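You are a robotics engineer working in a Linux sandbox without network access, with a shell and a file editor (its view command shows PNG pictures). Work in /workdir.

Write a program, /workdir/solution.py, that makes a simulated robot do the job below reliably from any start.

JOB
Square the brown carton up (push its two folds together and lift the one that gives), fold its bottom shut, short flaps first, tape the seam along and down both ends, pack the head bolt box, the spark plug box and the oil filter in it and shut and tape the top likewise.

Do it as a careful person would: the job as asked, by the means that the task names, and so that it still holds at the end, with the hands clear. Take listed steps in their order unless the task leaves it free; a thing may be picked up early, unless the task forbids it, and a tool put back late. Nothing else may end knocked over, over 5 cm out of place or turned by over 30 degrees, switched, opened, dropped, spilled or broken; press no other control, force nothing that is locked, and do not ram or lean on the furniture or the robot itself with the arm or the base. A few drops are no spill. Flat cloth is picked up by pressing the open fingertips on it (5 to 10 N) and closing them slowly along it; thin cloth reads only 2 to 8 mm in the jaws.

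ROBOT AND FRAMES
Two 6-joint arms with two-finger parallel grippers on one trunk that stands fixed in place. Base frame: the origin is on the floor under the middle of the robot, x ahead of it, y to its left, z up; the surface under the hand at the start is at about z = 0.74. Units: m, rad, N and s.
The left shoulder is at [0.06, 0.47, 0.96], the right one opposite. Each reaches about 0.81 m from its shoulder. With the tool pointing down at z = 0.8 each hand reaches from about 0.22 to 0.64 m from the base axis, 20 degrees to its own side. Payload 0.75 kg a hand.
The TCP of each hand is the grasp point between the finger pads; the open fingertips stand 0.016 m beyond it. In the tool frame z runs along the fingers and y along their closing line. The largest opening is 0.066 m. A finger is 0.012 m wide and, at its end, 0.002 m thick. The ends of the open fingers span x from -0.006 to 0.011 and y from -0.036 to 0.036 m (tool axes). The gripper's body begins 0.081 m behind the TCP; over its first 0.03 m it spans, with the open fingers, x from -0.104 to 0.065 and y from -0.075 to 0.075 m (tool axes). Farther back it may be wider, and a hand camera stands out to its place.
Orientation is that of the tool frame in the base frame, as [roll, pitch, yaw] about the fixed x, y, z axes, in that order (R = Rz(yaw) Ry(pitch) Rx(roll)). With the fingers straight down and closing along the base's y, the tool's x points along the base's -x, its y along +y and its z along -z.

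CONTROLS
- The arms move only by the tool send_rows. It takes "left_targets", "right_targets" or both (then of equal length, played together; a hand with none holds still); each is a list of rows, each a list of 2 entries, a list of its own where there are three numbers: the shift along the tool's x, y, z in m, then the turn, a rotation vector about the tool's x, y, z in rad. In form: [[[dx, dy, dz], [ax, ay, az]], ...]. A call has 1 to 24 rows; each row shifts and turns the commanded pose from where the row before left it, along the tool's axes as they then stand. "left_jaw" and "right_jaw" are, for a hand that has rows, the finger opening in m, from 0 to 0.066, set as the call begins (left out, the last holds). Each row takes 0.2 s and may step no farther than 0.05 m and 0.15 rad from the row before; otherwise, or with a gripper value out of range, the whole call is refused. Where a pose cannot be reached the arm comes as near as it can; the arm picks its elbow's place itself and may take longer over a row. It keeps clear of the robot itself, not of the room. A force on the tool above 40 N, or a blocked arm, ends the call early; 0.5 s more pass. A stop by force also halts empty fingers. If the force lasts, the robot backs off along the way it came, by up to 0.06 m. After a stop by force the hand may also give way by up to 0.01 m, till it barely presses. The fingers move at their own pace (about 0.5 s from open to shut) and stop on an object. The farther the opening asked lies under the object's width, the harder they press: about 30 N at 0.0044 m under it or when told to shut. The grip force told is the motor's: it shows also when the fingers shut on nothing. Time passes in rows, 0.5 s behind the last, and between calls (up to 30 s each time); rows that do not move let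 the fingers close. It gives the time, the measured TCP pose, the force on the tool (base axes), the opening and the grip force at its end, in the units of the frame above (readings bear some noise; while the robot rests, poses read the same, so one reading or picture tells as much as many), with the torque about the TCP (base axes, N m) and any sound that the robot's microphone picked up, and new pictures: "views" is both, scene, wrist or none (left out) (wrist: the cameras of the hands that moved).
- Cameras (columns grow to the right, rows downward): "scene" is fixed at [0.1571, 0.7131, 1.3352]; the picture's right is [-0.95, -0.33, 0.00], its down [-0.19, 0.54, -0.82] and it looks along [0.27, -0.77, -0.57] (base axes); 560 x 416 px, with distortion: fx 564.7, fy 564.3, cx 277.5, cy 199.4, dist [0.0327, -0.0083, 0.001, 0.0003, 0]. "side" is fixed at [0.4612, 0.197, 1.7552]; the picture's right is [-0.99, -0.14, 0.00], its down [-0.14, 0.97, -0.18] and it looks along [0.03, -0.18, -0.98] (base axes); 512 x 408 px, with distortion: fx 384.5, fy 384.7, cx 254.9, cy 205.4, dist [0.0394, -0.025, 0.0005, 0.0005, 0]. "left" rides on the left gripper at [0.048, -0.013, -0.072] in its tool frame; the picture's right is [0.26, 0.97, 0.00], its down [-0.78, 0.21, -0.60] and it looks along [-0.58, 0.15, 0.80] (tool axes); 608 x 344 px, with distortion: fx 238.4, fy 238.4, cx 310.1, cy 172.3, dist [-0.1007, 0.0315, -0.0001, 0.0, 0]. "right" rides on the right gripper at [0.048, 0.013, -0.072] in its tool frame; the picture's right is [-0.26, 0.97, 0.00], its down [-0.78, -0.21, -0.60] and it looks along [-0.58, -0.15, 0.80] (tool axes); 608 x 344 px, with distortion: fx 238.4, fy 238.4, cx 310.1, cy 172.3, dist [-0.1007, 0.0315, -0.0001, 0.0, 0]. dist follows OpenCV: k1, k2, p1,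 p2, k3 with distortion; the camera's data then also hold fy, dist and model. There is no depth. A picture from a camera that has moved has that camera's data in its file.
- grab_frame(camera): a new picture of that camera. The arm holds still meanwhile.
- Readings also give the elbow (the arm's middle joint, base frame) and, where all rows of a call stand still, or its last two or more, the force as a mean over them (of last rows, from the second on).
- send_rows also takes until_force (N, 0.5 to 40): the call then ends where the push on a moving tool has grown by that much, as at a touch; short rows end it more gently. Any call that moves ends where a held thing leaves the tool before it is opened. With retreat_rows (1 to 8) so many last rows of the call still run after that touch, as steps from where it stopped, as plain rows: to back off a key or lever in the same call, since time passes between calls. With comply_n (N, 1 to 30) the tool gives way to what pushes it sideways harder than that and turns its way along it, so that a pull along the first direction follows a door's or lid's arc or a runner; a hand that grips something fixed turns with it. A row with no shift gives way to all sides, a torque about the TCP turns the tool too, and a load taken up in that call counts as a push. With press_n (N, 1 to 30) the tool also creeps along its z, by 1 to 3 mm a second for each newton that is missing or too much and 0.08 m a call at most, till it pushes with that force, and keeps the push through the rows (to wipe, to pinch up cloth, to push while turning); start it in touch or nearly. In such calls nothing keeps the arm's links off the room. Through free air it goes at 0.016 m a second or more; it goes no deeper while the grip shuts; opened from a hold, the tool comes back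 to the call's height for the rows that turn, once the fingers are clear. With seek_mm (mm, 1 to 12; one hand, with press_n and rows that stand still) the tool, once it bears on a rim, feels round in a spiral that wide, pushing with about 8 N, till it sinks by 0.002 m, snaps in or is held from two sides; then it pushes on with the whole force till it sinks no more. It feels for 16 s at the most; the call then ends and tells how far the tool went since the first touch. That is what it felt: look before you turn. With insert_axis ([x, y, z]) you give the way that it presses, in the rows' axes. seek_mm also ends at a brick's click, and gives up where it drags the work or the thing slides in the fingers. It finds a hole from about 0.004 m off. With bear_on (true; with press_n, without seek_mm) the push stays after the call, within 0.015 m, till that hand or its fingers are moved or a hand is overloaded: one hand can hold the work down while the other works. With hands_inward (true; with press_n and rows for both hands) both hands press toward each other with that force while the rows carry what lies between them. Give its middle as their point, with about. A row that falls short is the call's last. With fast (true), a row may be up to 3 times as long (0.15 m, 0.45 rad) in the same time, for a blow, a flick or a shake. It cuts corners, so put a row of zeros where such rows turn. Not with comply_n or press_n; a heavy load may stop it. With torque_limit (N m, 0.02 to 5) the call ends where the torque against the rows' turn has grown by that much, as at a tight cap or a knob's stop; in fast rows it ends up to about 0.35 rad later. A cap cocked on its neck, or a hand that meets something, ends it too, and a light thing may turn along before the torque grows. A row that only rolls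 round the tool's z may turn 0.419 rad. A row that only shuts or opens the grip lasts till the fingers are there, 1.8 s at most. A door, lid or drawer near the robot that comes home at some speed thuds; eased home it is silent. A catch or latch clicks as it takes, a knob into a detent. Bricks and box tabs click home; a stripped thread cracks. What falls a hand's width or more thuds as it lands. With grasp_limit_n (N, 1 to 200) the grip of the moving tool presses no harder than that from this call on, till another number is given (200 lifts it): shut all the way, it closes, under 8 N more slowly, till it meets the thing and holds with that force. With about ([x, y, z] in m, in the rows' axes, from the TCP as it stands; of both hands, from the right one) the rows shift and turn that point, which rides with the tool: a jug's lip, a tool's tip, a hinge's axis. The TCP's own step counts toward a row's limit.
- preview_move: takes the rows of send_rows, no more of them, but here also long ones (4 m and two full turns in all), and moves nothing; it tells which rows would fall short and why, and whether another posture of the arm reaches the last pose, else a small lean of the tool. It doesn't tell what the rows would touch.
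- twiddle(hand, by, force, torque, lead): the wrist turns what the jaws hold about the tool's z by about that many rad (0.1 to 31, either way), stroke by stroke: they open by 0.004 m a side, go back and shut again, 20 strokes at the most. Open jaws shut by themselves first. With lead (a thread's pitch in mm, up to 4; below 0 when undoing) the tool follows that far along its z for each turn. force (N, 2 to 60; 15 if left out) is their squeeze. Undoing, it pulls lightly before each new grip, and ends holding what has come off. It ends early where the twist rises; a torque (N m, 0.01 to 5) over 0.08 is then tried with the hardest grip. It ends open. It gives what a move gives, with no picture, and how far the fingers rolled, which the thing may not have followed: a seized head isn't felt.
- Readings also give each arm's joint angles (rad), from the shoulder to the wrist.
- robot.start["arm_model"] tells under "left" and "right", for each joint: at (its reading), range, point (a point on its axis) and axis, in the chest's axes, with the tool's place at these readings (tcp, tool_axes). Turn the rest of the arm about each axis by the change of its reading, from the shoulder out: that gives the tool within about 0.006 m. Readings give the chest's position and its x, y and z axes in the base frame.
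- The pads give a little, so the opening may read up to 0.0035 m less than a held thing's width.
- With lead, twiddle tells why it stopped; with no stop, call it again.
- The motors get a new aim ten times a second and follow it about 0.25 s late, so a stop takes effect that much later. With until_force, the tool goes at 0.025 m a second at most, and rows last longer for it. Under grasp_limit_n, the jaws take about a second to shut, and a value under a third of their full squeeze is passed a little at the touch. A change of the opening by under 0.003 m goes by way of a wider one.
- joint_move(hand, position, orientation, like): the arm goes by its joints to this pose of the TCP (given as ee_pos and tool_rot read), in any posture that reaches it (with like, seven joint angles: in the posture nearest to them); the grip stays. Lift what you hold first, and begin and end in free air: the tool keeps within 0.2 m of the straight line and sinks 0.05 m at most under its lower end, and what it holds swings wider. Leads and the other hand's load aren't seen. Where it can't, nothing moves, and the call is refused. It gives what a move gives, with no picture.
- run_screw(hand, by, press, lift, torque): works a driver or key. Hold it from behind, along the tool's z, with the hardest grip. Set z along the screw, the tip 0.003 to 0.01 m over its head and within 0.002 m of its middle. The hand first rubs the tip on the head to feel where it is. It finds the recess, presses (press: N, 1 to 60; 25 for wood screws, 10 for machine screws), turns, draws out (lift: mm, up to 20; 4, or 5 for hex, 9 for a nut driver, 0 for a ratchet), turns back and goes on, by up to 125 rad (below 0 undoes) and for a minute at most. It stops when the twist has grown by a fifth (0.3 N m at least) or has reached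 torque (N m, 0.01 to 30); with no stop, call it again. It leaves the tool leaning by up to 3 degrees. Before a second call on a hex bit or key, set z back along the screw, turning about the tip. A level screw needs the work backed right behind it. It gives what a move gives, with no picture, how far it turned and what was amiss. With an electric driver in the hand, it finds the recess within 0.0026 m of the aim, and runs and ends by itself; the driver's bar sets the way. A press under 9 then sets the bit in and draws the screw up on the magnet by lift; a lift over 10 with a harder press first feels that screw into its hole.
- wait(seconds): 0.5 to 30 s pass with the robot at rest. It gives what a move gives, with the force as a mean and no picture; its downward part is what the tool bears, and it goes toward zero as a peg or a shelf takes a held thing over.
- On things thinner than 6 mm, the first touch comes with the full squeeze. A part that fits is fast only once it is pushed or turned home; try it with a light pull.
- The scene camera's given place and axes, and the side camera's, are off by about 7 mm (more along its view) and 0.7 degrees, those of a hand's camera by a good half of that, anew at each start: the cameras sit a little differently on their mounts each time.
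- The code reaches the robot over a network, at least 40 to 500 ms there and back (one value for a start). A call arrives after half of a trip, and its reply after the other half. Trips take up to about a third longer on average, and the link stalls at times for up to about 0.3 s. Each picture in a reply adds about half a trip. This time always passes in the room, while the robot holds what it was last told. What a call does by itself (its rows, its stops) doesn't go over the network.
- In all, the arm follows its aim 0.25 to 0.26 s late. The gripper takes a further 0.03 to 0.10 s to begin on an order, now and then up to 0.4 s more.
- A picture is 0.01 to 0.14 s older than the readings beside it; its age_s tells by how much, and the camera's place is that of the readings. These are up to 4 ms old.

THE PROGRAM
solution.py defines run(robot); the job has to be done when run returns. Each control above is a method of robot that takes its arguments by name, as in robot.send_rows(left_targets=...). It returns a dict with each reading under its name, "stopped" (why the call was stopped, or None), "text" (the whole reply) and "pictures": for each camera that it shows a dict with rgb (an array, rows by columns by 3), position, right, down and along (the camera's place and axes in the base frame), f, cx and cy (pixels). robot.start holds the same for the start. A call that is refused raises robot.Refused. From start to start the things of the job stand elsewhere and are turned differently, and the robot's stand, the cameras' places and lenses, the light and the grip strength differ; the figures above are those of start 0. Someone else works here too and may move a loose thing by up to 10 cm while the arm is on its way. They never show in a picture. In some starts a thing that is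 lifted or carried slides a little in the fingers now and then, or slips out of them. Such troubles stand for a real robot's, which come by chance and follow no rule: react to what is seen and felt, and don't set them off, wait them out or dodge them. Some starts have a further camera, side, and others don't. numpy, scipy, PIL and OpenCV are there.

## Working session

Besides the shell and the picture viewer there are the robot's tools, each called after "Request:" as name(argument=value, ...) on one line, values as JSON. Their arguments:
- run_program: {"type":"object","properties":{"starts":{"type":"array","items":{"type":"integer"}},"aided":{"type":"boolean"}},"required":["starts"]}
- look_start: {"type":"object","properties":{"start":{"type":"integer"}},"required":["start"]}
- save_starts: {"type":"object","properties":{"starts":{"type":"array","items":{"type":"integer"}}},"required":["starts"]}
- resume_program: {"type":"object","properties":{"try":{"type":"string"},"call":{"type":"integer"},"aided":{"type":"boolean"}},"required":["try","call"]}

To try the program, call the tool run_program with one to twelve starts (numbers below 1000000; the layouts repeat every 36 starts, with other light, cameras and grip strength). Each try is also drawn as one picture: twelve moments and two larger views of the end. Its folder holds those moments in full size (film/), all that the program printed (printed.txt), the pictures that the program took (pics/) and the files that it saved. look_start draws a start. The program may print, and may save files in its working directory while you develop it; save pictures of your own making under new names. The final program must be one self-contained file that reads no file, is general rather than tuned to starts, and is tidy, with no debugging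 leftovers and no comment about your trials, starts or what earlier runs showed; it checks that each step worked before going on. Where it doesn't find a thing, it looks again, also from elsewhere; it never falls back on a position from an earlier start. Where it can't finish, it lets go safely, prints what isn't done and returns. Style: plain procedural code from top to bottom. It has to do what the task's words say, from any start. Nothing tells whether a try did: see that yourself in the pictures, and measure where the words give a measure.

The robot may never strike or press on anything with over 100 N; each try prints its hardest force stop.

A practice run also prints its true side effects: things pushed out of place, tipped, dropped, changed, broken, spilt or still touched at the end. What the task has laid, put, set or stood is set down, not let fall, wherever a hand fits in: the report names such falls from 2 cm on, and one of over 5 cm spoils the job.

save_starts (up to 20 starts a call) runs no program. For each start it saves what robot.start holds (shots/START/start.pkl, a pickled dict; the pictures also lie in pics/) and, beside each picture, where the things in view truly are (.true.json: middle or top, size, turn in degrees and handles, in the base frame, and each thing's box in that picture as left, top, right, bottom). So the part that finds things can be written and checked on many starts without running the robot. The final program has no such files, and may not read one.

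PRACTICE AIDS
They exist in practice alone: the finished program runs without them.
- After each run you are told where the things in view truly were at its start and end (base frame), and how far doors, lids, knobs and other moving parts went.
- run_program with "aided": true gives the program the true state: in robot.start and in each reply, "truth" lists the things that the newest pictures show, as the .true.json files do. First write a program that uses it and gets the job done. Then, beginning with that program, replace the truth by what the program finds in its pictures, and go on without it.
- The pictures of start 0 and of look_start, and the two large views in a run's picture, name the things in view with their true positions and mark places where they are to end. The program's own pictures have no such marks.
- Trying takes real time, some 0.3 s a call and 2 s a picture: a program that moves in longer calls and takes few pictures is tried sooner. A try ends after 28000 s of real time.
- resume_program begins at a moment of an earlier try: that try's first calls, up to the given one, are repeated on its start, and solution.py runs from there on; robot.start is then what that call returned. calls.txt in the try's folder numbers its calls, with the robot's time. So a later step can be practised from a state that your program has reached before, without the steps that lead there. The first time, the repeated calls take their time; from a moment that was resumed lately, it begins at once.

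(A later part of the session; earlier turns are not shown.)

View /workdir/v/a.png

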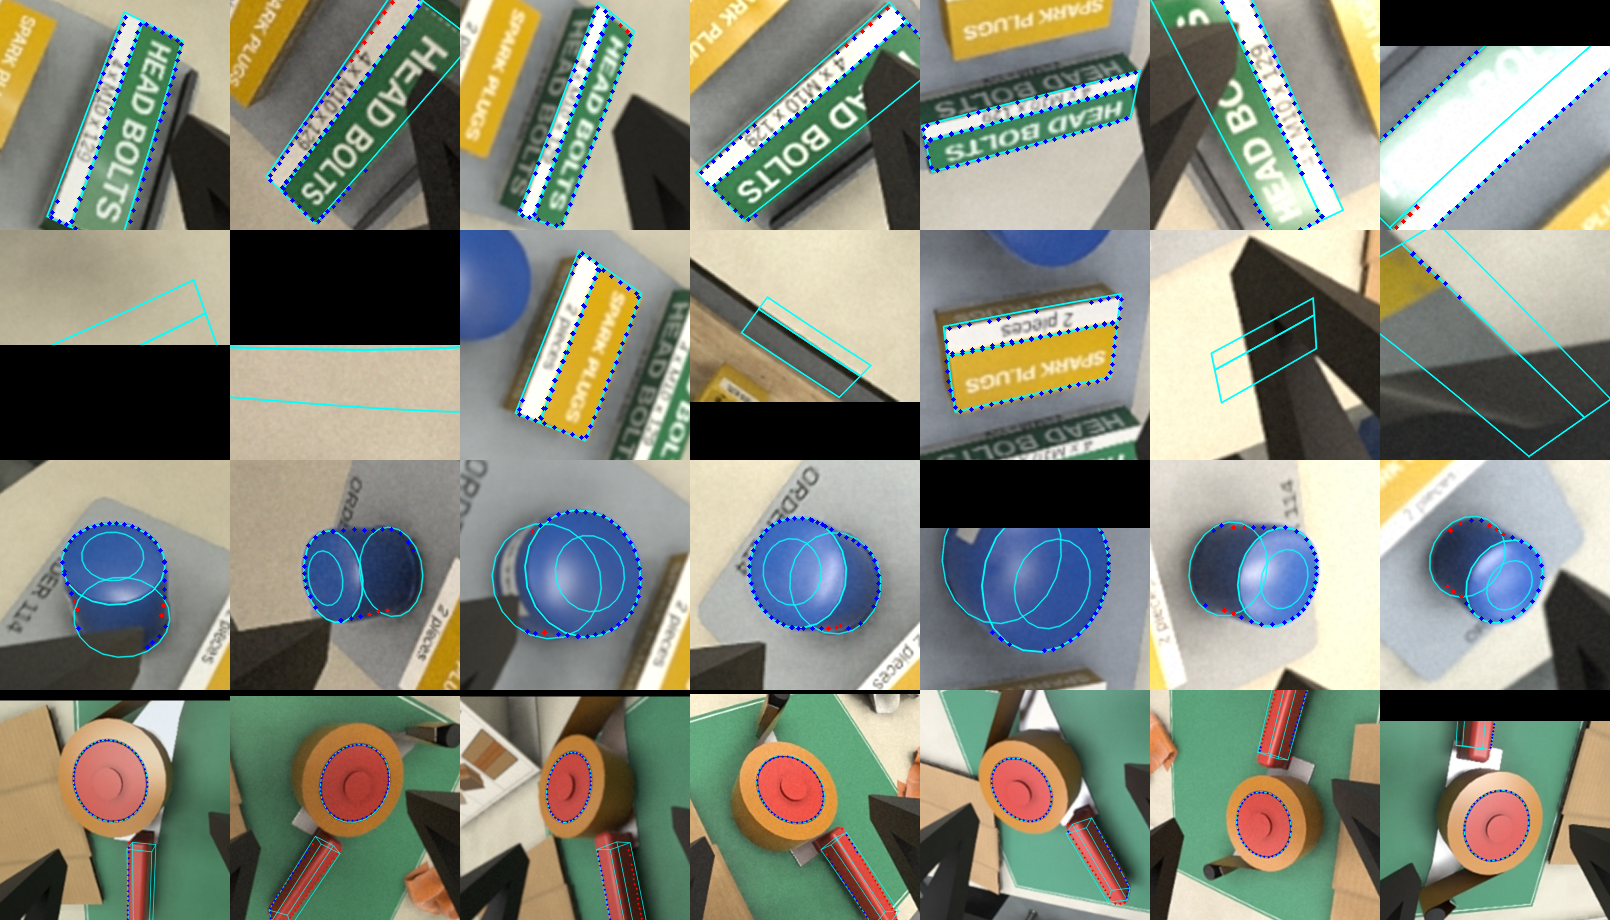

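```bash
cd /workdir && ls && ls src dev && wc -l src/*.py && cat src/a_geometry.py src/b_arms.py
```

```text
an1.py
an2.py
an3.py
an4.py
an5.py
an6.py
cal.pkl
cal2.pkl
crop.py
dev
lay.py
lay2.py
mk.py
mk2.py
mont.py
off.py
off2.py
pics
runs
shots
show.sh
solution.py
src
start0
t1.py
t2.py
t3.py
t4.py
t5.py
t6.py
t7.py
v
zoom.py
dev:
base.py
e1.py
e10.py
e11.py
e12.py
e13.py
e14.py
e15.py
e16.py
e2.py
e3.py
e4.py
e5.py
e6.py
e7.py
e8.py
e9.py
hooks.py
kin.py
lib0.py
lib1.py
s1.py
vis0.py

src:
a_geometry.py
b_arms.py
c_vision.py
d_things.py
  121 src/a_geometry.py
  343 src/b_arms.py
  231 src/c_vision.py
   63 src/d_things.py
  758 total
"""Squares up a carton, tapes its bottom, packs three parts in it and tapes its top.

Lengths are in m. A pose is a 4 x 4 matrix in the base frame. Angles are in degrees,
except for joint angles and rotation vectors, which are in rad.
"""
from itertools import product

import cv2
import numpy as np
from scipy.ndimage import map_coordinates
from scipy.optimize import least_squares
from scipy.spatial.transform import Rotation

EX, EY, EZ = np.eye(3)
TABLE = 0.74
HANDS = ('left', 'right')
SIDE = {'left': 1, 'right': -1}
OTHER = {'left': 'right', 'right': 'left'}


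# ---------------------------------------------------------------- geometry

def vec(*values):
    return np.array(values, float)


def unit(v):
    return v / np.linalg.norm(v, axis=-1, keepdims=True)


def sin(angle):
    return np.sin(np.radians(angle))


def cos(angle):
    return np.cos(np.radians(angle))


def wrap(angle, period=360):
    return (angle + period / 2) % period - period / 2


def shift(x, y=None, z=None):
    """The pose that moves by a vector, or a stack of such poses."""
    p = np.asarray(x, float) if y is None else np.stack(np.broadcast_arrays(x, y, z), -1)
    T = np.zeros(p.shape[:-1] + (4, 4)) + np.eye(4)
    T[..., :3, 3] = p
    return T


def turn(axis, angle):
    """The pose that turns about the axis 'x', 'y' or 'z', or a stack of such poses."""
    i, j = {'x': (1, 2), 'y': (2, 0), 'z': (0, 1)}[axis]
    T = np.zeros(np.shape(angle) + (4, 4)) + np.eye(4)
    T[..., i, i] = T[..., j, j] = cos(angle)
    T[..., j, i] = sin(angle)
    T[..., i, j] = -sin(angle)
    return T


def twist(position, rotation_vector):
    T = shift(position)
    T[:3, :3] = cv2.Rodrigues(np.array(rotation_vector, float))[0]
    return T


def rotation_vector(T):
    return Rotation.from_matrix(T[..., :3, :3]).as_rotvec()


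def inverse(T):
    return np.linalg.inv(T)


def origin(T):
    return T[..., :3, 3]


def axis(T, i):
    return T[..., :3, i]


def apply(T, points):
    return np.asarray(points, float) @ np.swapaxes(T[..., :3, :3], -1, -2) + (origin(T) if T.ndim == 2 else origin(T)[..., None, :])


def at(position, T):
    """The orientation of T at another position."""
    return shift(position - origin(T)) @ T


def heading(direction):
    return np.degrees(np.arctan2(direction[..., 1], direction[..., 0]))


def lying(x, y, yaw, z=TABLE):
    return shift(x, y, z) @ turn('z', yaw)


def pointing(azimuth, dip, spin=0):
    """A tool orientation. With no spin the fingers close level and the camera is underneath."""
    return turn('z', azimuth) @ turn('y', 90 + np.asarray(dip, float)) @ turn('z', spin)


def subdivide(ways, step, angle):
    """Fills in poses between those of each hand's way, equally many for all hands."""
    ways = {hand: np.array(way) for hand, way in ways.items()}
    turns = {hand: rotation_vector(inverse(way[:-1]) @ way[1:]) for hand, way in ways.items()}
    counts = np.max([np.maximum(np.linalg.norm(np.diff(origin(way), axis=0), axis=1) / step,
                                np.linalg.norm(turns[hand], axis=1) / angle) for hand, way in ways.items()], axis=0)
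    counts = np.maximum(np.ceil(counts - 1e-6), 1).astype(int)
    leg = np.repeat(np.arange(len(counts)), counts)
    part = np.concatenate([np.arange(1, n + 1) / n for n in counts])[:, None]
    filled = {}
    for hand, way in ways.items():
        poses = shift(origin(way[leg]) * (1 - part) + origin(way[leg + 1]) * part)
        poses[:, :3, :3] = way[leg, :3, :3] @ Rotation.from_rotvec(turns[hand][leg] * part).as_matrix()
        filled[hand] = np.concatenate([way[:1], poses])
    return filled


# ---------------------------------------------------------------- the arms

SHOULDER = {'left': vec(0.06, 0.47, 0.9605), 'right': vec(0.06, -0.47, 0.9605)}
UPPER_ARM, FOREARM, WRIST, ELBOW_SET = 0.30594, 0.30, 0.20, 0.1974
LOWEST = vec(-3.054, -1.815, 0.035, -3.054, -1.8326, -3.054)
HIGHEST = vec(3.054, 1.2217, 3.1067, 3.054, 2.199, 3.054)
FINGER_END = 0.016
WIDE = 0.066

# Spheres (x, y, z, radius) in the tool frame; those of a finger move out with half the opening.
FINGER_SPHERES = np.array([[0, 0.001, 0.011, 0.006], [0, 0.003, -0.005, 0.009], [0, 0.007, -0.025, 0.014], [0, 0.012, -0.05, 0.02]])
BODY_SPHERES = np.array([[0, y, -0.094, 0.02] for y in (-0.058, -0.03, 0, 0.03, 0.058)]
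                        + [[0.048, 0, -0.092, 0.022], [-0.065, 0, -0.125, 0.027], [-0.093, 0, -0.125, 0.027],
                           [0, 0, -0.125, 0.034], [0, 0, -0.16, 0.036], [0, 0, -0.2, 0.045]])

ROBOT = {}
ARM = {hand: {'offset': np.zeros(6), 'load': np.zeros((0, 4))} for hand in HANDS}
OBSTACLES = {'table': [(shift(0.5, 0, TABLE - 0.5), vec(2, 2, 0.5))],
             'trunk': [(shift(-0.03, 0, 0.6), vec(0.2, 0.6, 0.25))]}


def forward(hand, q):
    """The tool's pose and the elbow's place for joint angles, or for a stack of them."""
    a = np.degrees(np.moveaxis(np.asarray(q, float), -1, 0))
    s = -SIDE[hand]
    base = turn('z', s * a[0])
    elbow = SHOULDER[hand] + UPPER_ARM * axis(base @ turn('y', a[1] + np.degrees(ELBOW_SET)), 2)
    forearm = shift(elbow) @ base @ turn('y', a[1] + a[2]) @ shift(0, 0, FOREARM)
    return forearm @ turn('z', s * a[3]) @ turn('y', a[4]) @ turn('z', s * a[5]) @ shift(0, 0, WRIST), elbow


def joints(hand, T, bend):
    """The joint angles for poses, with the wrist bent to the side `bend`, and how far they are from a limit."""
    s = -SIDE[hand]
    d = origin(T) - WRIST * axis(T, 2) - SHOULDER[hand]
    stretch = ((d * d).sum(-1) - UPPER_ARM ** 2 - FOREARM ** 2) / (2 * UPPER_ARM * FOREARM)
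    elbow = np.arccos(np.clip(stretch, -1, 1))
    swing = np.arctan2(d[..., 1], d[..., 0])
    lean = (np.arctan2(np.hypot(d[..., 0], d[..., 1]), d[..., 2])
            - np.arctan2(FOREARM * np.sin(elbow), UPPER_ARM + FOREARM * np.cos(elbow)))
    M = turn('y', -np.degrees(lean + elbow)) @ turn('z', -np.degrees(swing)) @ T
    q = np.stack([s * swing, lean - ELBOW_SET, elbow + ELBOW_SET,
                  s * np.arctan2(bend * M[..., 1, 2], bend * M[..., 0, 2]),
                  bend * np.arccos(np.clip(M[..., 2, 2], -1, 1)),
                  s * np.arctan2(bend * M[..., 2, 1], -bend * M[..., 2, 0])], -1)
    read = q - ARM[hand]['offset']
    limits = np.minimum(np.minimum(q, read) - LOWEST, HIGHEST - np.maximum(q, read)).min(-1)
    return q, np.minimum.reduce([limits, np.abs(q[..., 4]) - 0.12, elbow - 0.2 - np.maximum(stretch - 1, 0)])


def follow(hand, poses, bend):
    """The joint angles along a way, and their least distance from a limit."""
    q, margin = joints(hand, poses, bend)
    jump = np.abs(np.diff(q, axis=0)).max() if len(q) > 1 else 0
    return q, min(margin.min(), 1.0 - jump)


def bend_of(hand):
    return 1 if ARM[hand]['q'][4] >= 0 else -1


def spheres(hand, q, jaw=None):
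    """Centres and radii of spheres round the hand, its load and the forearm, for a stack of joint angles."""
    T, elbow = forward(hand, q)
    finger = FINGER_SPHERES + vec(0, (ARM[hand]['jaw'] if jaw is None else jaw) / 2, 0, 0)
    hand_spheres = np.vstack([finger, finger * vec(1, -1, 1, 1), BODY_SPHERES, ARM[hand]['load']])
    wrist = origin(T) - WRIST * axis(T, 2)
    forearm = np.stack([wrist + (elbow - wrist) * part for part in (0.2, 0.4, 0.6, 0.8, 1)], -2)
    return np.concatenate([apply(T, hand_spheres[:, :3]), forearm], -2), np.r_[hand_spheres[:, 3], [0.045] * 5]


def distance(points, boxes):
    """How far points lie outside the nearest of some boxes (pose, half sizes)."""
    least = np.full(points.shape[:-1], np.inf)
    for T, half in boxes:
        d = np.abs((points - origin(T)) @ T[:3, :3]) - half
        least = np.minimum(least, np.linalg.norm(np.maximum(d, 0), axis=-1) + np.minimum(d.max(-1), 0))
    return least


def room(hand, q, jaw=None, touching=(), other=None):
    """The free space round an arm for a stack of joint angles. The fingers and their load may meet what is `touching`.

    `other` gives the joint angles of the other arm, if it is not to stay where it is.
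    """
    centres, radii = spheres(hand, q, jaw)
    body = slice(2 * len(FINGER_SPHERES), 2 * len(FINGER_SPHERES) + len(BODY_SPHERES))
    free = np.full(len(q), np.inf)
    for name, boxes in OBSTACLES.items():
        part = body if name in touching else slice(None)
        free = np.minimum(free, (distance(centres[:, part], boxes) - radii[part]).min(-1))
    theirs, their_radii = spheres(OTHER[hand], ARM[OTHER[hand]]['q'][None] if other is None else other)
    apart = np.linalg.norm(centres[:, :, None] - theirs[:, None], axis=-1) - radii[:, None] - their_radii
    return np.minimum(free, apart.min((1, 2)) - 0.01)


def motor_joints(hand, reply):
    """The joint angles as the motors read them, refined by the tool's pose."""
    coarse = vec(*reply[hand + '_joint angles'])[[0, 1, 3, 4, 5, 6]]
    fine = joints(hand, read_pose(hand, reply), 1 if coarse[4] >= 0 else -1)[0]
    return fine if np.abs(fine - coarse).max() < 0.03 else coarse


def read_pose(hand, reply):
    return twist(reply[hand + '_ee_pos'], Rotation.from_euler('xyz', reply[hand + '_tool_rot']).as_rotvec())


def where(hand):
    """Where the tool truly is."""
    return forward(hand, motor_joints(hand, ROBOT['reply']) + ARM[hand]['offset'])[0]


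def opening(hand):
    return ROBOT['reply'][hand + '_finger_gap']


def aim(hand, by=0):
    """Where the tool was last sent, shifted."""
    return shift(by + np.zeros(3)) @ ARM[hand]['aim']


def lag(hand):
    return origin(aim(hand)) - origin(where(hand))


def command_for(hand, q, drag):
    """The pose to command so that the joints come to rest at q, although their friction holds them back."""
    play = vec(0.0035, 0.0135 + 0.012 * abs(np.sin(q[1] + ELBOW_SET)), 0.008, 0.003, 0.004, 0.003)
    return forward(hand, q - ARM[hand]['offset'] + play * drag)[0]


def take_bearings(hand):
    """Takes the place at which a free arm rests as the result of its last command."""
    arm = ARM[hand]
    arm['q'] = motor_joints(hand, ROBOT['reply']) + arm['offset']
    arm['command'] = command_for(hand, arm['q'], arm['drag'])


def start_arms(robot):
    ROBOT.update(robot=robot, reply=robot.start)
    for hand in HANDS:
        ARM[hand].update(drag=np.zeros(6), jaw=opening(hand), aim=where(hand))
        take_bearings(hand)


def send(paths, jaws=None, **options):
    """Drives the arms through stacks of joint angles. Gives the text of the replies."""
    rows = {hand: [] for hand in paths}
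    for step in zip(*paths.values()):
        goals, pieces = {}, 1
        for hand, q in zip(paths, step):
            arm = ARM[hand]
            arm['drag'] = np.clip(arm['drag'] + (q - arm['q']) / 0.001, -1, 1)
            arm['q'] = q
            goals[hand] = command_for(hand, q, arm['drag'])
            change = inverse(arm['command']) @ goals[hand]
            pieces = max(pieces, int(max(np.linalg.norm(origin(change)) / 0.0495, np.linalg.norm(rotation_vector(change)) / 0.149)) + 1)
        for hand, goal in goals.items():
            change = inverse(ARM[hand]['command']) @ goal
            move, spin = origin(change) / pieces, rotation_vector(change) / pieces
            rows[hand] += [[apply(twist(0 * EZ, -k * spin), move).tolist(), spin.tolist()] for k in range(pieces)]
            ARM[hand]['command'] = goal
    for hand in paths:
        ARM[hand]['aim'] = forward(hand, ARM[hand]['q'])[0]
    for hand, jaw in (jaws or {}).items():
        ARM[hand]['jaw'] = jaw
        options[hand + '_jaw'] = float(jaw)
    text = ''
    for first in range(0, len(rows[hand]), 24):
        reply = ROBOT['robot'].send_rows(**{hand + '_targets': rows[hand][first:first + 24] for hand in rows}, **options)
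        ROBOT['reply'] = reply
        text += reply['text']
        dbg_reply(paths)
        if reply['stopped'] or 'out of reach' in reply['text']:
            for hand in paths:
                ARM[hand].update(drag=np.zeros(6), aim=where(hand))
                take_bearings(hand)
            raise RuntimeError('a move was cut short: %s' % (reply['stopped'] or 'out of reach'))
    return text


def press(ways, step=0.01, jaws=None, **options):
    """Moves the hands through lists of poses, in touch with something or about to be."""
    ways = subdivide({hand: [aim(hand)] + list(way) for hand, way in ways.items()}, step, min(0.12, step * 6))
    paths = {}
    for hand, way in ways.items():
        q, margin = follow(hand, way, bend_of(hand))
        if margin < min(-0.1, follow(hand, way[:1], bend_of(hand))[1]):
            raise RuntimeError('the %s arm cannot follow its way' % hand)
        paths[hand] = q[1:]
    return send(paths, jaws, **options)


def glide(ways, step=0.03, jaws=None, **options):
    """Moves the hands through lists of poses in free air."""
    press(ways, step, jaws, **options)
    for hand in ways:
        take_bearings(hand)


def settle(*hands):
    """Corrects what the last free move fell short by."""
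    for _ in range(3):
        astray = [hand for hand in hands if np.linalg.norm(lag(hand)) > 0.0015]
        if astray:
            glide({hand: [aim(hand)] for hand in astray})


def set_jaws(jaws, **options):
    press({hand: [aim(hand)] * 3 for hand in jaws}, jaws=jaws, **options)


def wait(seconds):
    ROBOT['reply'] = ROBOT['robot'].wait(seconds=seconds)


def feel(directions, farthest, step=0.003, give=0.003):
    """Advances the hands in small steps until each falls behind. Gives the poses of those that met something."""
    before = {hand: lag(hand) @ d for hand, d in directions.items()}
    met = {}
    for _ in range(round(farthest / step)):
        going = {hand: d for hand, d in directions.items() if hand not in met}
        if going:
            press({hand: [aim(hand, step * d)] for hand, d in going.items()})
        met.update({hand: where(hand) for hand, d in going.items() if lag(hand) @ d - before[hand] > give})
    return met


def joint_path(hand, corners):
    """Joint angles along straight lines between corners. The wrist passes its straight pose by itself."""
    stops = [corners[0]]
    for b in corners[1:]:
        a = stops[-1]
        if a[4] * b[4] < 0:
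            middle = a + (b - a) * a[4] / (a[4] - b[4])
            stops += [middle + vec(0, 0, 0, 0, 0.17 * np.sign(end[4]), 0) for end in (a, b)]
        stops.append(b)
    path = [stops[0][None]]
    for a, b in zip(stops, stops[1:]):
        T = forward(hand, np.linspace(a, b, 9))[0]
        length = np.linalg.norm(np.diff(origin(T), axis=0), axis=1).max() / 0.038
        angle = np.linalg.norm(rotation_vector(inverse(T[:-1]) @ T[1:]), axis=1).max() / 0.125
        count = 1 if a[4] * b[4] < 0 else int(max(8 * length, 8 * angle, np.abs(b - a).max() / 0.14)) + 1
        path.append(np.linspace(a, b, count + 1)[1:])
    return np.vstack(path)


def route(hand, goal, jaw):
    """A short way by the joints to the goal that keeps clear of everything, or None."""
    start = ARM[hand]['q']
    jaw = max(jaw, ARM[hand]['jaw'])
    ends = room(hand, np.array([start, goal]), jaw)
    chance = np.random.default_rng(0)
    for tried in range(400):
        spread = min(tried / 60, 1)
        between = [start + (goal - start) * part + spread * (chance.normal(size=6) * vec(0.25, 0.2, 0.25, 0.2, 0.3, 0.2) - vec(0, 0.25, 0, 0, 0, 0))
                   for part in (chance.uniform(0, 0.15), chance.uniform(0.85, 1))] if tried else []
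        between = [np.clip(q, LOWEST + vec(0.15, 0.15, 0.5, 0.15, 0.15, 0.15), HIGHEST - 0.15) for q in between]
        if any(abs(q[4]) < 0.2 for q in between):
            continue
        path = joint_path(hand, [start] + between + [goal])
        steps = np.abs(np.diff(path, axis=0)).max(1)
        gone = np.r_[0, np.cumsum(steps)]
        needed = np.minimum(0.04, np.minimum(ends[0] + 0.06 * gone, ends[1] + 0.06 * (gone[-1] - gone))) - 0.004
        if (room(hand, path, jaw) >= needed).all():
            return path[1:]
    return None


def swing(hand, path, jaw):
    """Drives a free arm along a route. Rows cannot take the wrist through its straight pose, so that is a joint move."""
    arm = ARM[hand]
    for piece in np.split(path, np.flatnonzero(np.diff(path[:, 4] >= 0)) + 1):
        if piece[0, 4] * arm['q'][4] < 0:
            q = piece[0] - arm['offset']
            T = forward(hand, q)[0]
            ROBOT['reply'] = ROBOT['robot'].joint_move(
                hand=hand, position=origin(T).tolist(), like=np.insert(q, 2, 0).tolist(),
                orientation=Rotation.from_matrix(T[:3, :3]).as_euler('xyz').tolist())
            arm.update(q=piece[0], command=T)
        send({hand: piece}, {hand: jaw})
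    take_bearings(hand)


def travel(hand, goal, jaw=WIDE):
    """Takes a hand through free air to joint angles. The other hand makes way if it has to and can."""
    path = route(hand, goal, jaw) if room(hand, goal[None], jaw)[0] > -0.005 else None
    if path is None and not ARM[OTHER[hand]].get('busy'):
        park(OTHER[hand])
    path = route(hand, goal, jaw) if path is None else path
    if path is None:
        raise RuntimeError('no free way for the %s arm' % hand)
    swing(hand, path, jaw)


def park(hand):
    goal = joints(hand, shift(0.33, 0.42 * SIDE[hand], 1.06) @ pointing(0, 80), 1)[0]
    path = route(hand, goal, ARM[hand]['jaw'])
    if path is None:
        raise RuntimeError('no free way for the %s arm' % hand)
    swing(hand, path, ARM[hand]['jaw'])


def rate(ways, jaws, touching=(), bends=None):
    """How well the hands can follow these ways: 1 at best, below 0 if they cannot. Also gives their first joint angles."""
    ways = subdivide({hand: list(way) + [way[-1]] for hand, way in ways.items()}, 0.04, 0.2)
    paths, marks = {}, [1]
    for hand, way in ways.items():
        now = bend_of(hand)
        options = [(bend,) + follow(hand, way, bend) for bend in ([bends[hand]] if hand in (bends or {}) else (now, -now))]
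        _, paths[hand], margin = max(options, key=lambda option: min(option[2], 0.3) + 0.02 * (option[0] == now))
        marks.append(margin / 0.3)
    if min(marks) > -1:
        for hand, q in paths.items():
            aside = None if ARM[OTHER[hand]].get('busy') else vec(-1.5, 0, 1, 0, 1, 0)[None]
            marks.append(room(hand, q, jaws[hand], touching, paths.get(OTHER[hand], aside)).min() / 0.025)
    return min(marks), {hand: q[0] for hand, q in paths.items()}


def best(options, ways_of, jaws, touching=(), bends=None):
    """The option whose ways rate best. Options are (cost, choice), and a cost of 1 outweighs the whole rating."""
    top, chosen = -np.inf, None
    for cost, choice in sorted(options, key=lambda option: option[0]):
        if 1 - cost <= top:
            break
        mark = rate(ways_of(choice), jaws, touching, bends)[0]
        if mark - cost - (mark < 0) > top:
            top, chosen = mark - cost - (mark < 0), (mark, choice)
    dbg('best', ways_of.__name__, chosen)
    return chosen


def approach(ways, jaws, touching=()):
    """Brings the hands to the first poses of their ways, in a posture from which they can follow them."""
    goals = rate(ways, jaws, touching)[1]
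    order = sorted(goals, key=lambda hand: -room(hand, goals[hand][None], jaws[hand])[0])
    for _ in range(2):
        for hand in order:
            if np.abs(goals[hand] - ARM[hand]['q']).max() > 0.1 or ARM[hand]['jaw'] != jaws[hand]:
                travel(hand, goals[hand], jaws[hand])
    glide({hand: way[:1] for hand, way in ways.items()})
```

```bash
cd /workdir && cat src/c_vision.py src/d_things.py
```

```text
# ---------------------------------------------------------------- seeing
#
# A shape is a list of parts (colour, corners): prisms whose corners are two equal rings, one after the other.
# It is found by sliding it over the colour in the pictures and then fitting its outline to their edges.

CAMERA = {}


def take(name):
    """A new picture with its camera's data."""
    reply = ROBOT['reply']
    picture = ROBOT['robot'].grab_frame(camera=name)['pictures'][name]
    given = shift(picture['position'])
    given[:3, :3] = Rotation.from_matrix(np.column_stack([picture['right'], picture['down'], picture['along']])).as_matrix()
    camera = CAMERA.setdefault(name, {'correction': np.zeros(6), 'tints': []})
    view = {'name': name, 'rgb': picture['rgb'], 'mount': given, 'colours': {},
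            'focus': vec(picture['f'], picture.get('fy', picture['f'])), 'centre': vec(picture['cx'], picture['cy']),
            'dist': np.array(picture.get('dist', np.zeros(5)), float)}
    if name in HANDS:
        view.update(q=motor_joints(name, reply), mount=inverse(read_pose(name, reply)) @ given)
    pixels = picture['rgb'][::3, ::3].reshape(-1, 3) + 8.0
    tint = np.log(pixels / pixels[:, 1:2])
    pale = (pixels.min(1) > 110) & (pixels.max(1) < 261) & (np.abs(tint[:, 0] - 0.03) < 0.09) & (np.abs(tint[:, 2] + 0.1) < 0.13)
    if len(camera['tints']) < 7 and pale.sum() > 200:
        camera['tints'].append(np.median(tint[pale & (pixels[:, 1] >= np.median(pixels[pale, 1]))], axis=0))
    dbg_view(view)
    return view


def eye(view, offset=None, correction=None):
    """The pose of a view's camera, by the calibration in use or the one given."""
    name = view['name']
    correction = CAMERA[name]['correction'] if correction is None else correction
    T = view['mount'] @ twist(correction[:3], correction[3:])
    return forward(name, view['q'] + (ARM[name]['offset'] if offset is None else offset))[0] @ T if name in HANDS else T


def flatten(T, points):
    """Points as directions from a camera at T."""
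    local = (points - origin(T)) @ T[:3, :3]
    return local[..., :2] / np.maximum(local[..., 2:], 0.01)


def distort(view, xy):
    k1, k2, p1, p2, k3 = view['dist']
    x, y = xy[..., 0], xy[..., 1]
    r2 = np.minimum(x * x + y * y, 4.0)
    bent = xy * (1 + r2 * (k1 + r2 * (k2 + r2 * k3)))[..., None]
    bent += np.stack([2 * p1 * x * y + p2 * (r2 + 2 * x * x), p1 * (r2 + 2 * y * y) + 2 * p2 * x * y], -1)
    return bent * view['focus'] + view['centre']


def colour(view, name):
    """How much each pixel has of a colour, from 0 to about 1. 'robot' is what is dark and grey."""
    if name not in view['colours']:
        tints = CAMERA[view['name']]['tints'] or [vec(0.03, 0, -0.1)]
        rgb = (cv2.GaussianBlur(view['rgb'].astype(np.float32), (0, 0), 0.7) + 8) / np.exp(np.median(tints, axis=0)).astype(np.float32)
        r, g, b = np.moveaxis(rgb / np.percentile(rgb[::4, ::4, 1], 92), -1, 0)
        rg, gb = np.log(r / g), np.log(g / b)
        recipes = {
            'robot': lambda: (g < 0.5) & (np.abs(rg) + np.abs(gb) < 0.2 + 0.02 / g),
            'brown': lambda: np.minimum(rg / 0.15, gb / 0.21) * np.clip(g / 0.1 - 1, 0, 1),
            'tape': lambda: np.minimum((rg - 0.19) / 0.12, (gb - 0.27) / 0.15),
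            'orange': lambda: (rg + gb - 0.5) / 0.4 * np.clip(rg / 0.15, 0, 1),
            'red': lambda: (rg - 1.2 * gb - 0.05) / 0.5,
            'yellow': lambda: (g - b) / 0.55 * np.clip((gb - 0.3) / 0.2, 0, 1) * np.clip((0.5 - rg) / 0.15, 0, 1),
            'green': lambda: (g - r - 0.03) / 0.3 * np.clip((gb + 0.08) / 0.1, 0, 1),
            'blue': lambda: np.minimum((-rg - gb - 0.4) / 0.5, (-gb - 0.2) / 0.2),
            'white': lambda: np.minimum(np.minimum(r, g), b) / 1.2}
        view['colours'][name] = np.clip(recipes[name](), 0, 1).astype(np.float32)
    return view['colours'][name]


def sample(view, name, pixels, outside=0.0):
    return map_coordinates(colour(view, name), np.moveaxis(pixels[..., ::-1], -1, 0), order=1, cval=outside)


def seen_as(view, name, points):
    """How much of a colour shows at points, and whether they can be seen."""
    pixels = distort(view, flatten(eye(view), points))
    return sample(view, name, pixels), 1 - sample(view, 'robot', pixels, 1.0)


def block(T, half):
    return apply(T, np.array([[x, y, z] for z in (-1, 1) for x, y in ((-1, -1), (1, -1), (1, 1), (-1, 1))]) * half)


def drum(T, radii, heights):
    around = np.arange(0, 360, 18)
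    return apply(T, np.vstack([np.column_stack([r * cos(around), r * sin(around), np.full(len(around), z)]) for r, z in zip(radii, heights)]))


def probes(shape):
    """Points (colour, places, weight) inside a shape's parts and round those that are flat."""
    found = []
    for name in sorted({name for name, _ in shape}):
        inner, outer = [], []
        for corners in [corners for other, corners in shape if other == name]:
            rings = corners.reshape(2, -1, 3)
            flat = np.linalg.norm(rings[0, 0] - rings[1, 0]) < 1e-4
            if len(corners) == 8:
                rings = np.concatenate([rings + (np.roll(rings, -1, 1) - rings) * part for part in (0, 1 / 3, 2 / 3)], 1)
            rim = rings.reshape(-1, 3) if np.linalg.norm(rings[0, 0] - rings[1, 0]) > 0.01 else rings.mean(0)
            middle = corners.mean(0)
            inner += [middle + (rim - middle) * 0.87, middle + (rim[::2] - middle) * 0.45]
            if flat and name != 'white':
                outer.append(middle + (rim - middle) * 1.25)
        found.append((name, np.vstack(inner), 0.3 if name == 'white' else 1.0))
        if outer:
            found.append((name, np.vstack(outer), -0.7))
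    return found


def match(points, poses, views):
    """How well the probe points agree with the pictures at each of a stack of poses."""
    total = np.zeros(len(poses))
    for name, places, weight in points:
        for view in views:
            value, visible = seen_as(view, name, apply(poses, places))
            total += weight * (value * visible + 0.3 * (1 - visible) * (weight > 0)).mean(-1) / len(views)
    return total


def search(shape, views, guess, reach, yaws, step):
    """The place and turn on the table (x, y, yaw) near a guess at which a shape, given about the origin, matches best."""
    points = probes(shape)
    x, y = np.meshgrid(*[np.arange(-r, r + step / 2, step) + g for g, r in zip(guess, np.broadcast_to(reach, 2))])
    places = np.column_stack([x.ravel(), y.ravel()])
    if len(places) > 150:
        name, inside, _ = points[0]
        hub = [(name, inside.mean(0) + (inside[::4] - inside.mean(0)) * 0.3, 1)]
        likely = np.max([match(hub, lying(*places.T, guess[2] + yaw, 0), views) for yaw in yaws[::max(1, len(yaws) // 6)]], axis=0)
        places = places[np.argsort(-likely + np.linalg.norm(places - guess[:2], axis=1) * 0.05)[:150 + len(places) // 20]]
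    tries = np.array([(x, y, guess[2] + yaw) for x, y in places for yaw in yaws])
    spacing = vec(step, step, np.ptp(yaws) / max(len(yaws) - 1, 1))
    for keep in (12, 6, 3, 1):
        marks = match(points, lying(*tries.T, 0), views) - 0.1 * np.linalg.norm(tries[:, :2] - guess[:2], axis=1)
        leaders = tries[np.argsort(-marks)[:keep]]
        spacing = spacing / 2
        tries = (leaders[:, None] + np.array(list(product((-1, 0, 1), repeat=3))) * spacing).reshape(-1, 3)
    return leaders[0]


def outline(shape, view, T, reach):
    """Where the pictured edges lie near the outline of a shape.

    Gives the corner numbers and share along them of the outline's points that have an edge, the edges' pixels,
    and how many points could have had one.
    """
    flat = flatten(T, np.vstack([corners for _, corners in shape]))
    height, width = view['rgb'].shape[:2]
    pad = 150
    plain = flat * view['focus'] + view['centre'] + pad
    starts = np.cumsum([0] + [len(corners) for _, corners in shape])
    found, expected = [np.zeros((0, 5))], 0
    for name in {name for name, _ in shape}:
        canvas = np.zeros((2 * (height + 2 * pad), 2 * (width + 2 * pad)), np.uint8)
        sides = []
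        for (other, _), first, last in zip(shape, starts, starts[1:]):
            if other == name:
                hull = first + cv2.convexHull(plain[first:last].astype(np.float32), returnPoints=False)[:, 0]
                cv2.fillConvexPoly(canvas, np.clip(plain[hull] * 32, -4e5, 4e5).astype(np.int32), 1, shift=4)
                for i, j in zip(hull, np.roll(hull, -1)):
                    length = np.linalg.norm(plain[j] - plain[i])
                    count = min(int(length / 5 + 0.6), 60)
                    sides += [(i, j, (k + 0.5) / count) for k in range(count)]
        if not sides:
            continue
        sides = np.array(sides)
        i, j, share = sides[:, 0].astype(int), sides[:, 1].astype(int), sides[:, 2:]
        corners = np.vstack([corners for _, corners in shape])
        here, ahead = [flatten(T, corners[i] + (corners[j] - corners[i]) * (share + more)) for more in (0, 0.01)]
        outward = unit(ahead - here + 1e-12)[:, ::-1] * vec(1, -1)
        beside = (here * view['focus'] + view['centre'] + pad)[:, None] + outward[:, None] * vec(1.2, 4)[:, None]
        rim = map_coordinates(canvas, 2 * np.moveaxis(beside[..., ::-1], -1, 0), order=0, cval=1).max(1) == 0
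        steps = np.arange(-reach - 4, reach + 4.1, 0.5)
        lines = distort(view, here[rim, None] + outward[rim, None] * steps[:, None] / view['focus'])
        values = sample(view, name, lines)
        hidden = sample(view, 'robot', lines, 1.0) > 0.5
        drop = (values[:, 2:-14] + values[:, 4:-12] + values[:, 6:-10] - values[:, 10:-6] - values[:, 12:-4] - values[:, 14:-2]) / 3
        k = np.argmax(drop * (1 - 0.4 * np.abs(steps[8:-8]) / reach), axis=1)
        rows = np.arange(len(k))[:, None]
        window = k[:, None] + np.arange(2, 16)
        fall = np.maximum(-np.diff(values[rows, window], axis=1), 0) ** 2 + 1e-9
        along = (fall * (steps[window[:, 1:]] - 0.25)).sum(1) / fall.sum(1)
        good = (drop[rows[:, 0], k] > (0.12 if name == 'white' else 0.2)) & ~hidden[rows, window[:, [0, 1, -2, -1]]].any(1)
        expected += (good | ~hidden[:, len(steps) // 2 - 8:len(steps) // 2 + 9].any(1)).sum()
        found.append(np.column_stack([sides[rim], distort(view, here[rim] + outward[rim] * along[:, None] / view['focus'])])[good])
    found = np.vstack(found)
    return found[:, 0].astype(int), found[:, 1].astype(int), found[:, 2:3], found[:, 3:], expected


def misses(shape, views, eyes, edges):
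    """By how many pixels the edges found miss the shape's outline, view by view."""
    corners = np.vstack([corners for _, corners in shape])
    errors = []
    for view, T, (i, j, share, pixels, _) in zip(views, eyes, edges):
        here, ahead = [distort(view, flatten(T, corners[i] + (corners[j] - corners[i]) * (share + more))) for more in (0, 0.01)]
        along, off = unit(ahead - here + 1e-9), pixels - here
        errors.append(off[:, 0] * along[:, 1] - off[:, 1] * along[:, 0])
    return errors


def fit(shape_of, views, guess, spread, reaches=(10, 6, 3, 3), eyes_of=None, start=None):
    """The figures near a guess whose shape fits the pictures best.

    Also gives their standard errors and the share of the visible outline that was met.
    """
    guess, spread = np.array(guess, float), np.array(spread, float)
    fixed = [eye(view) for view in views]
    eyes_of = eyes_of or (lambda figures: fixed)
    z = np.zeros(len(guess)) if start is None else (start - guess) / spread
    for reach in reaches:
        figures = guess + spread * z
        shape = shape_of(figures)
        edges = [outline(shape, view, T, reach) for view, T in zip(views, eyes_of(figures))]
        scale = max(reach / 4, 0.8)

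        def residuals(z):
            error = np.concatenate(misses(shape_of(guess + spread * z), views, eyes_of(guess + spread * z), edges))
            return np.r_[np.sign(error) * np.sqrt(np.log1p((error / scale) ** 2)) * 0.7, z]

        solved = least_squares(residuals, z, diff_step=None, max_nfev=8, ftol=1e-3)
        z = solved.x
    figures = guess + spread * z
    met = (np.abs(np.concatenate(misses(shape_of(figures), views, eyes_of(figures), edges))) < 2).sum()
    doubt = spread * np.sqrt(np.diag(np.linalg.inv(solved.jac.T @ solved.jac)))
    dbg_fit(shape_of(figures), views, eyes_of(figures), edges)
    return figures, doubt, met / max(sum(edge[-1] for edge in edges), 25)


# ---------------------------------------------------------------- the things
#
# The carton's frame lies in the middle of its four walls: x runs along the seam, z toward the flaps that are uppermost.
# Its flaps are listed as those at -x, +x, -y and +y; their angles are 0 in line with the wall and 90 when shut.

LONG, SHORT, WALL, FLAP, CARD = 0.22, 0.15, 0.101, 0.0756, 0.004
ON_FLAPS, ON_BOTTOM = 0.1258, 0.0527
GOODS = {'head bolt box': ('green', vec(0.138, 0.04, 0.03)),
         'spark plug box': ('yellow', vec(0.09, 0.048, 0.026)),
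         'oil filter': ('blue', vec(0.056, 0.056, 0.054))}
BOARD = 0.008

# The gun's frame, as it lies: x from the handle to the head, z up from its side plate.
GUN_HEIGHT = 0.029
GRIP = vec(-0.10, -0.017, 0)
ROLL = vec(0.035, 0.008, 0)
ROLLER = vec(0.1415, -0.05, 0)
ROLLER_RADIUS = 0.0125


def carton_shape(T, square=90, upper=(0, 0, 0, 0), lower=(0, 0, 0, 0)):
    """`square` is the angle between the walls at the corner at -x, -y."""
    slant = vec(cos(square), sin(square), 0) * SHORT / 2
    walls = (shift(-LONG / 2, 0, 0) @ turn('z', square + 180), shift(LONG / 2, 0, 0) @ turn('z', square),
             shift(-slant), shift(slant) @ turn('z', 180))
    shape = []
    for k, wall in enumerate(walls):
        length, hinge = (SHORT, 0.047) if k < 2 else (LONG, 0.0505)
        middle = T @ wall @ shift(0, -CARD / 2, 0)
        shape.append(('brown', block(middle, vec(length / 2, CARD / 2, hinge))))
        for way, angle in ((1, upper[k]), (-1, lower[k])):
            flap = middle @ shift(0, 0, way * hinge) @ turn('x', -way * angle) @ shift(0, 0, way * FLAP / 2)
            shape.append(('brown', block(flap, vec(length / 2 - 0.0035, CARD / 2, FLAP / 2))))
    return [(name, corners[[0, 1, 5, 4, 3, 2, 6, 7]]) for name, corners in shape]


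def on_its_side(x, y, yaw, square):
    """The carton's frame when it lies on the long wall whose middle is at x, y, with its bottom flaps at -y."""
    return lying(x, y, yaw) @ shift(SHORT / 2 * cos(square), 0, CARD + SHORT / 2 * sin(square)) @ turn('x', 90)


def tube_shape(figures):
    return carton_shape(on_its_side(*figures), figures[3])


def flat_shape(figures):
    return tube_shape(list(figures) + [2])


def good_shape(name, T):
    """The can, or the printed top of a box, for a frame in the middle of its foot."""
    paint, (length, width, height) = GOODS[name]
    if paint == 'blue':
        return [(paint, drum(T, (0.028, 0.0255), (0, height - 0.006))), (paint, drum(T, (0.0255, 0.015), (height - 0.006, height - 0.001)))]
    return [(paint, block(T @ shift(0, 0.16 * width, height), vec(length / 2, 0.34 * width, 0))),
            ('white', block(T @ shift(0, -0.34 * width, height), vec(length / 2, 0.16 * width, 0)))]


def gun_shape(T):
    return [('red', block(T @ shift(-0.094, -0.017, 0), vec(0.058, 0.014, 0.011))),
            ('red', drum(T @ shift(ROLL), (0.037, 0.037), (0.027, 0.027)))]
```

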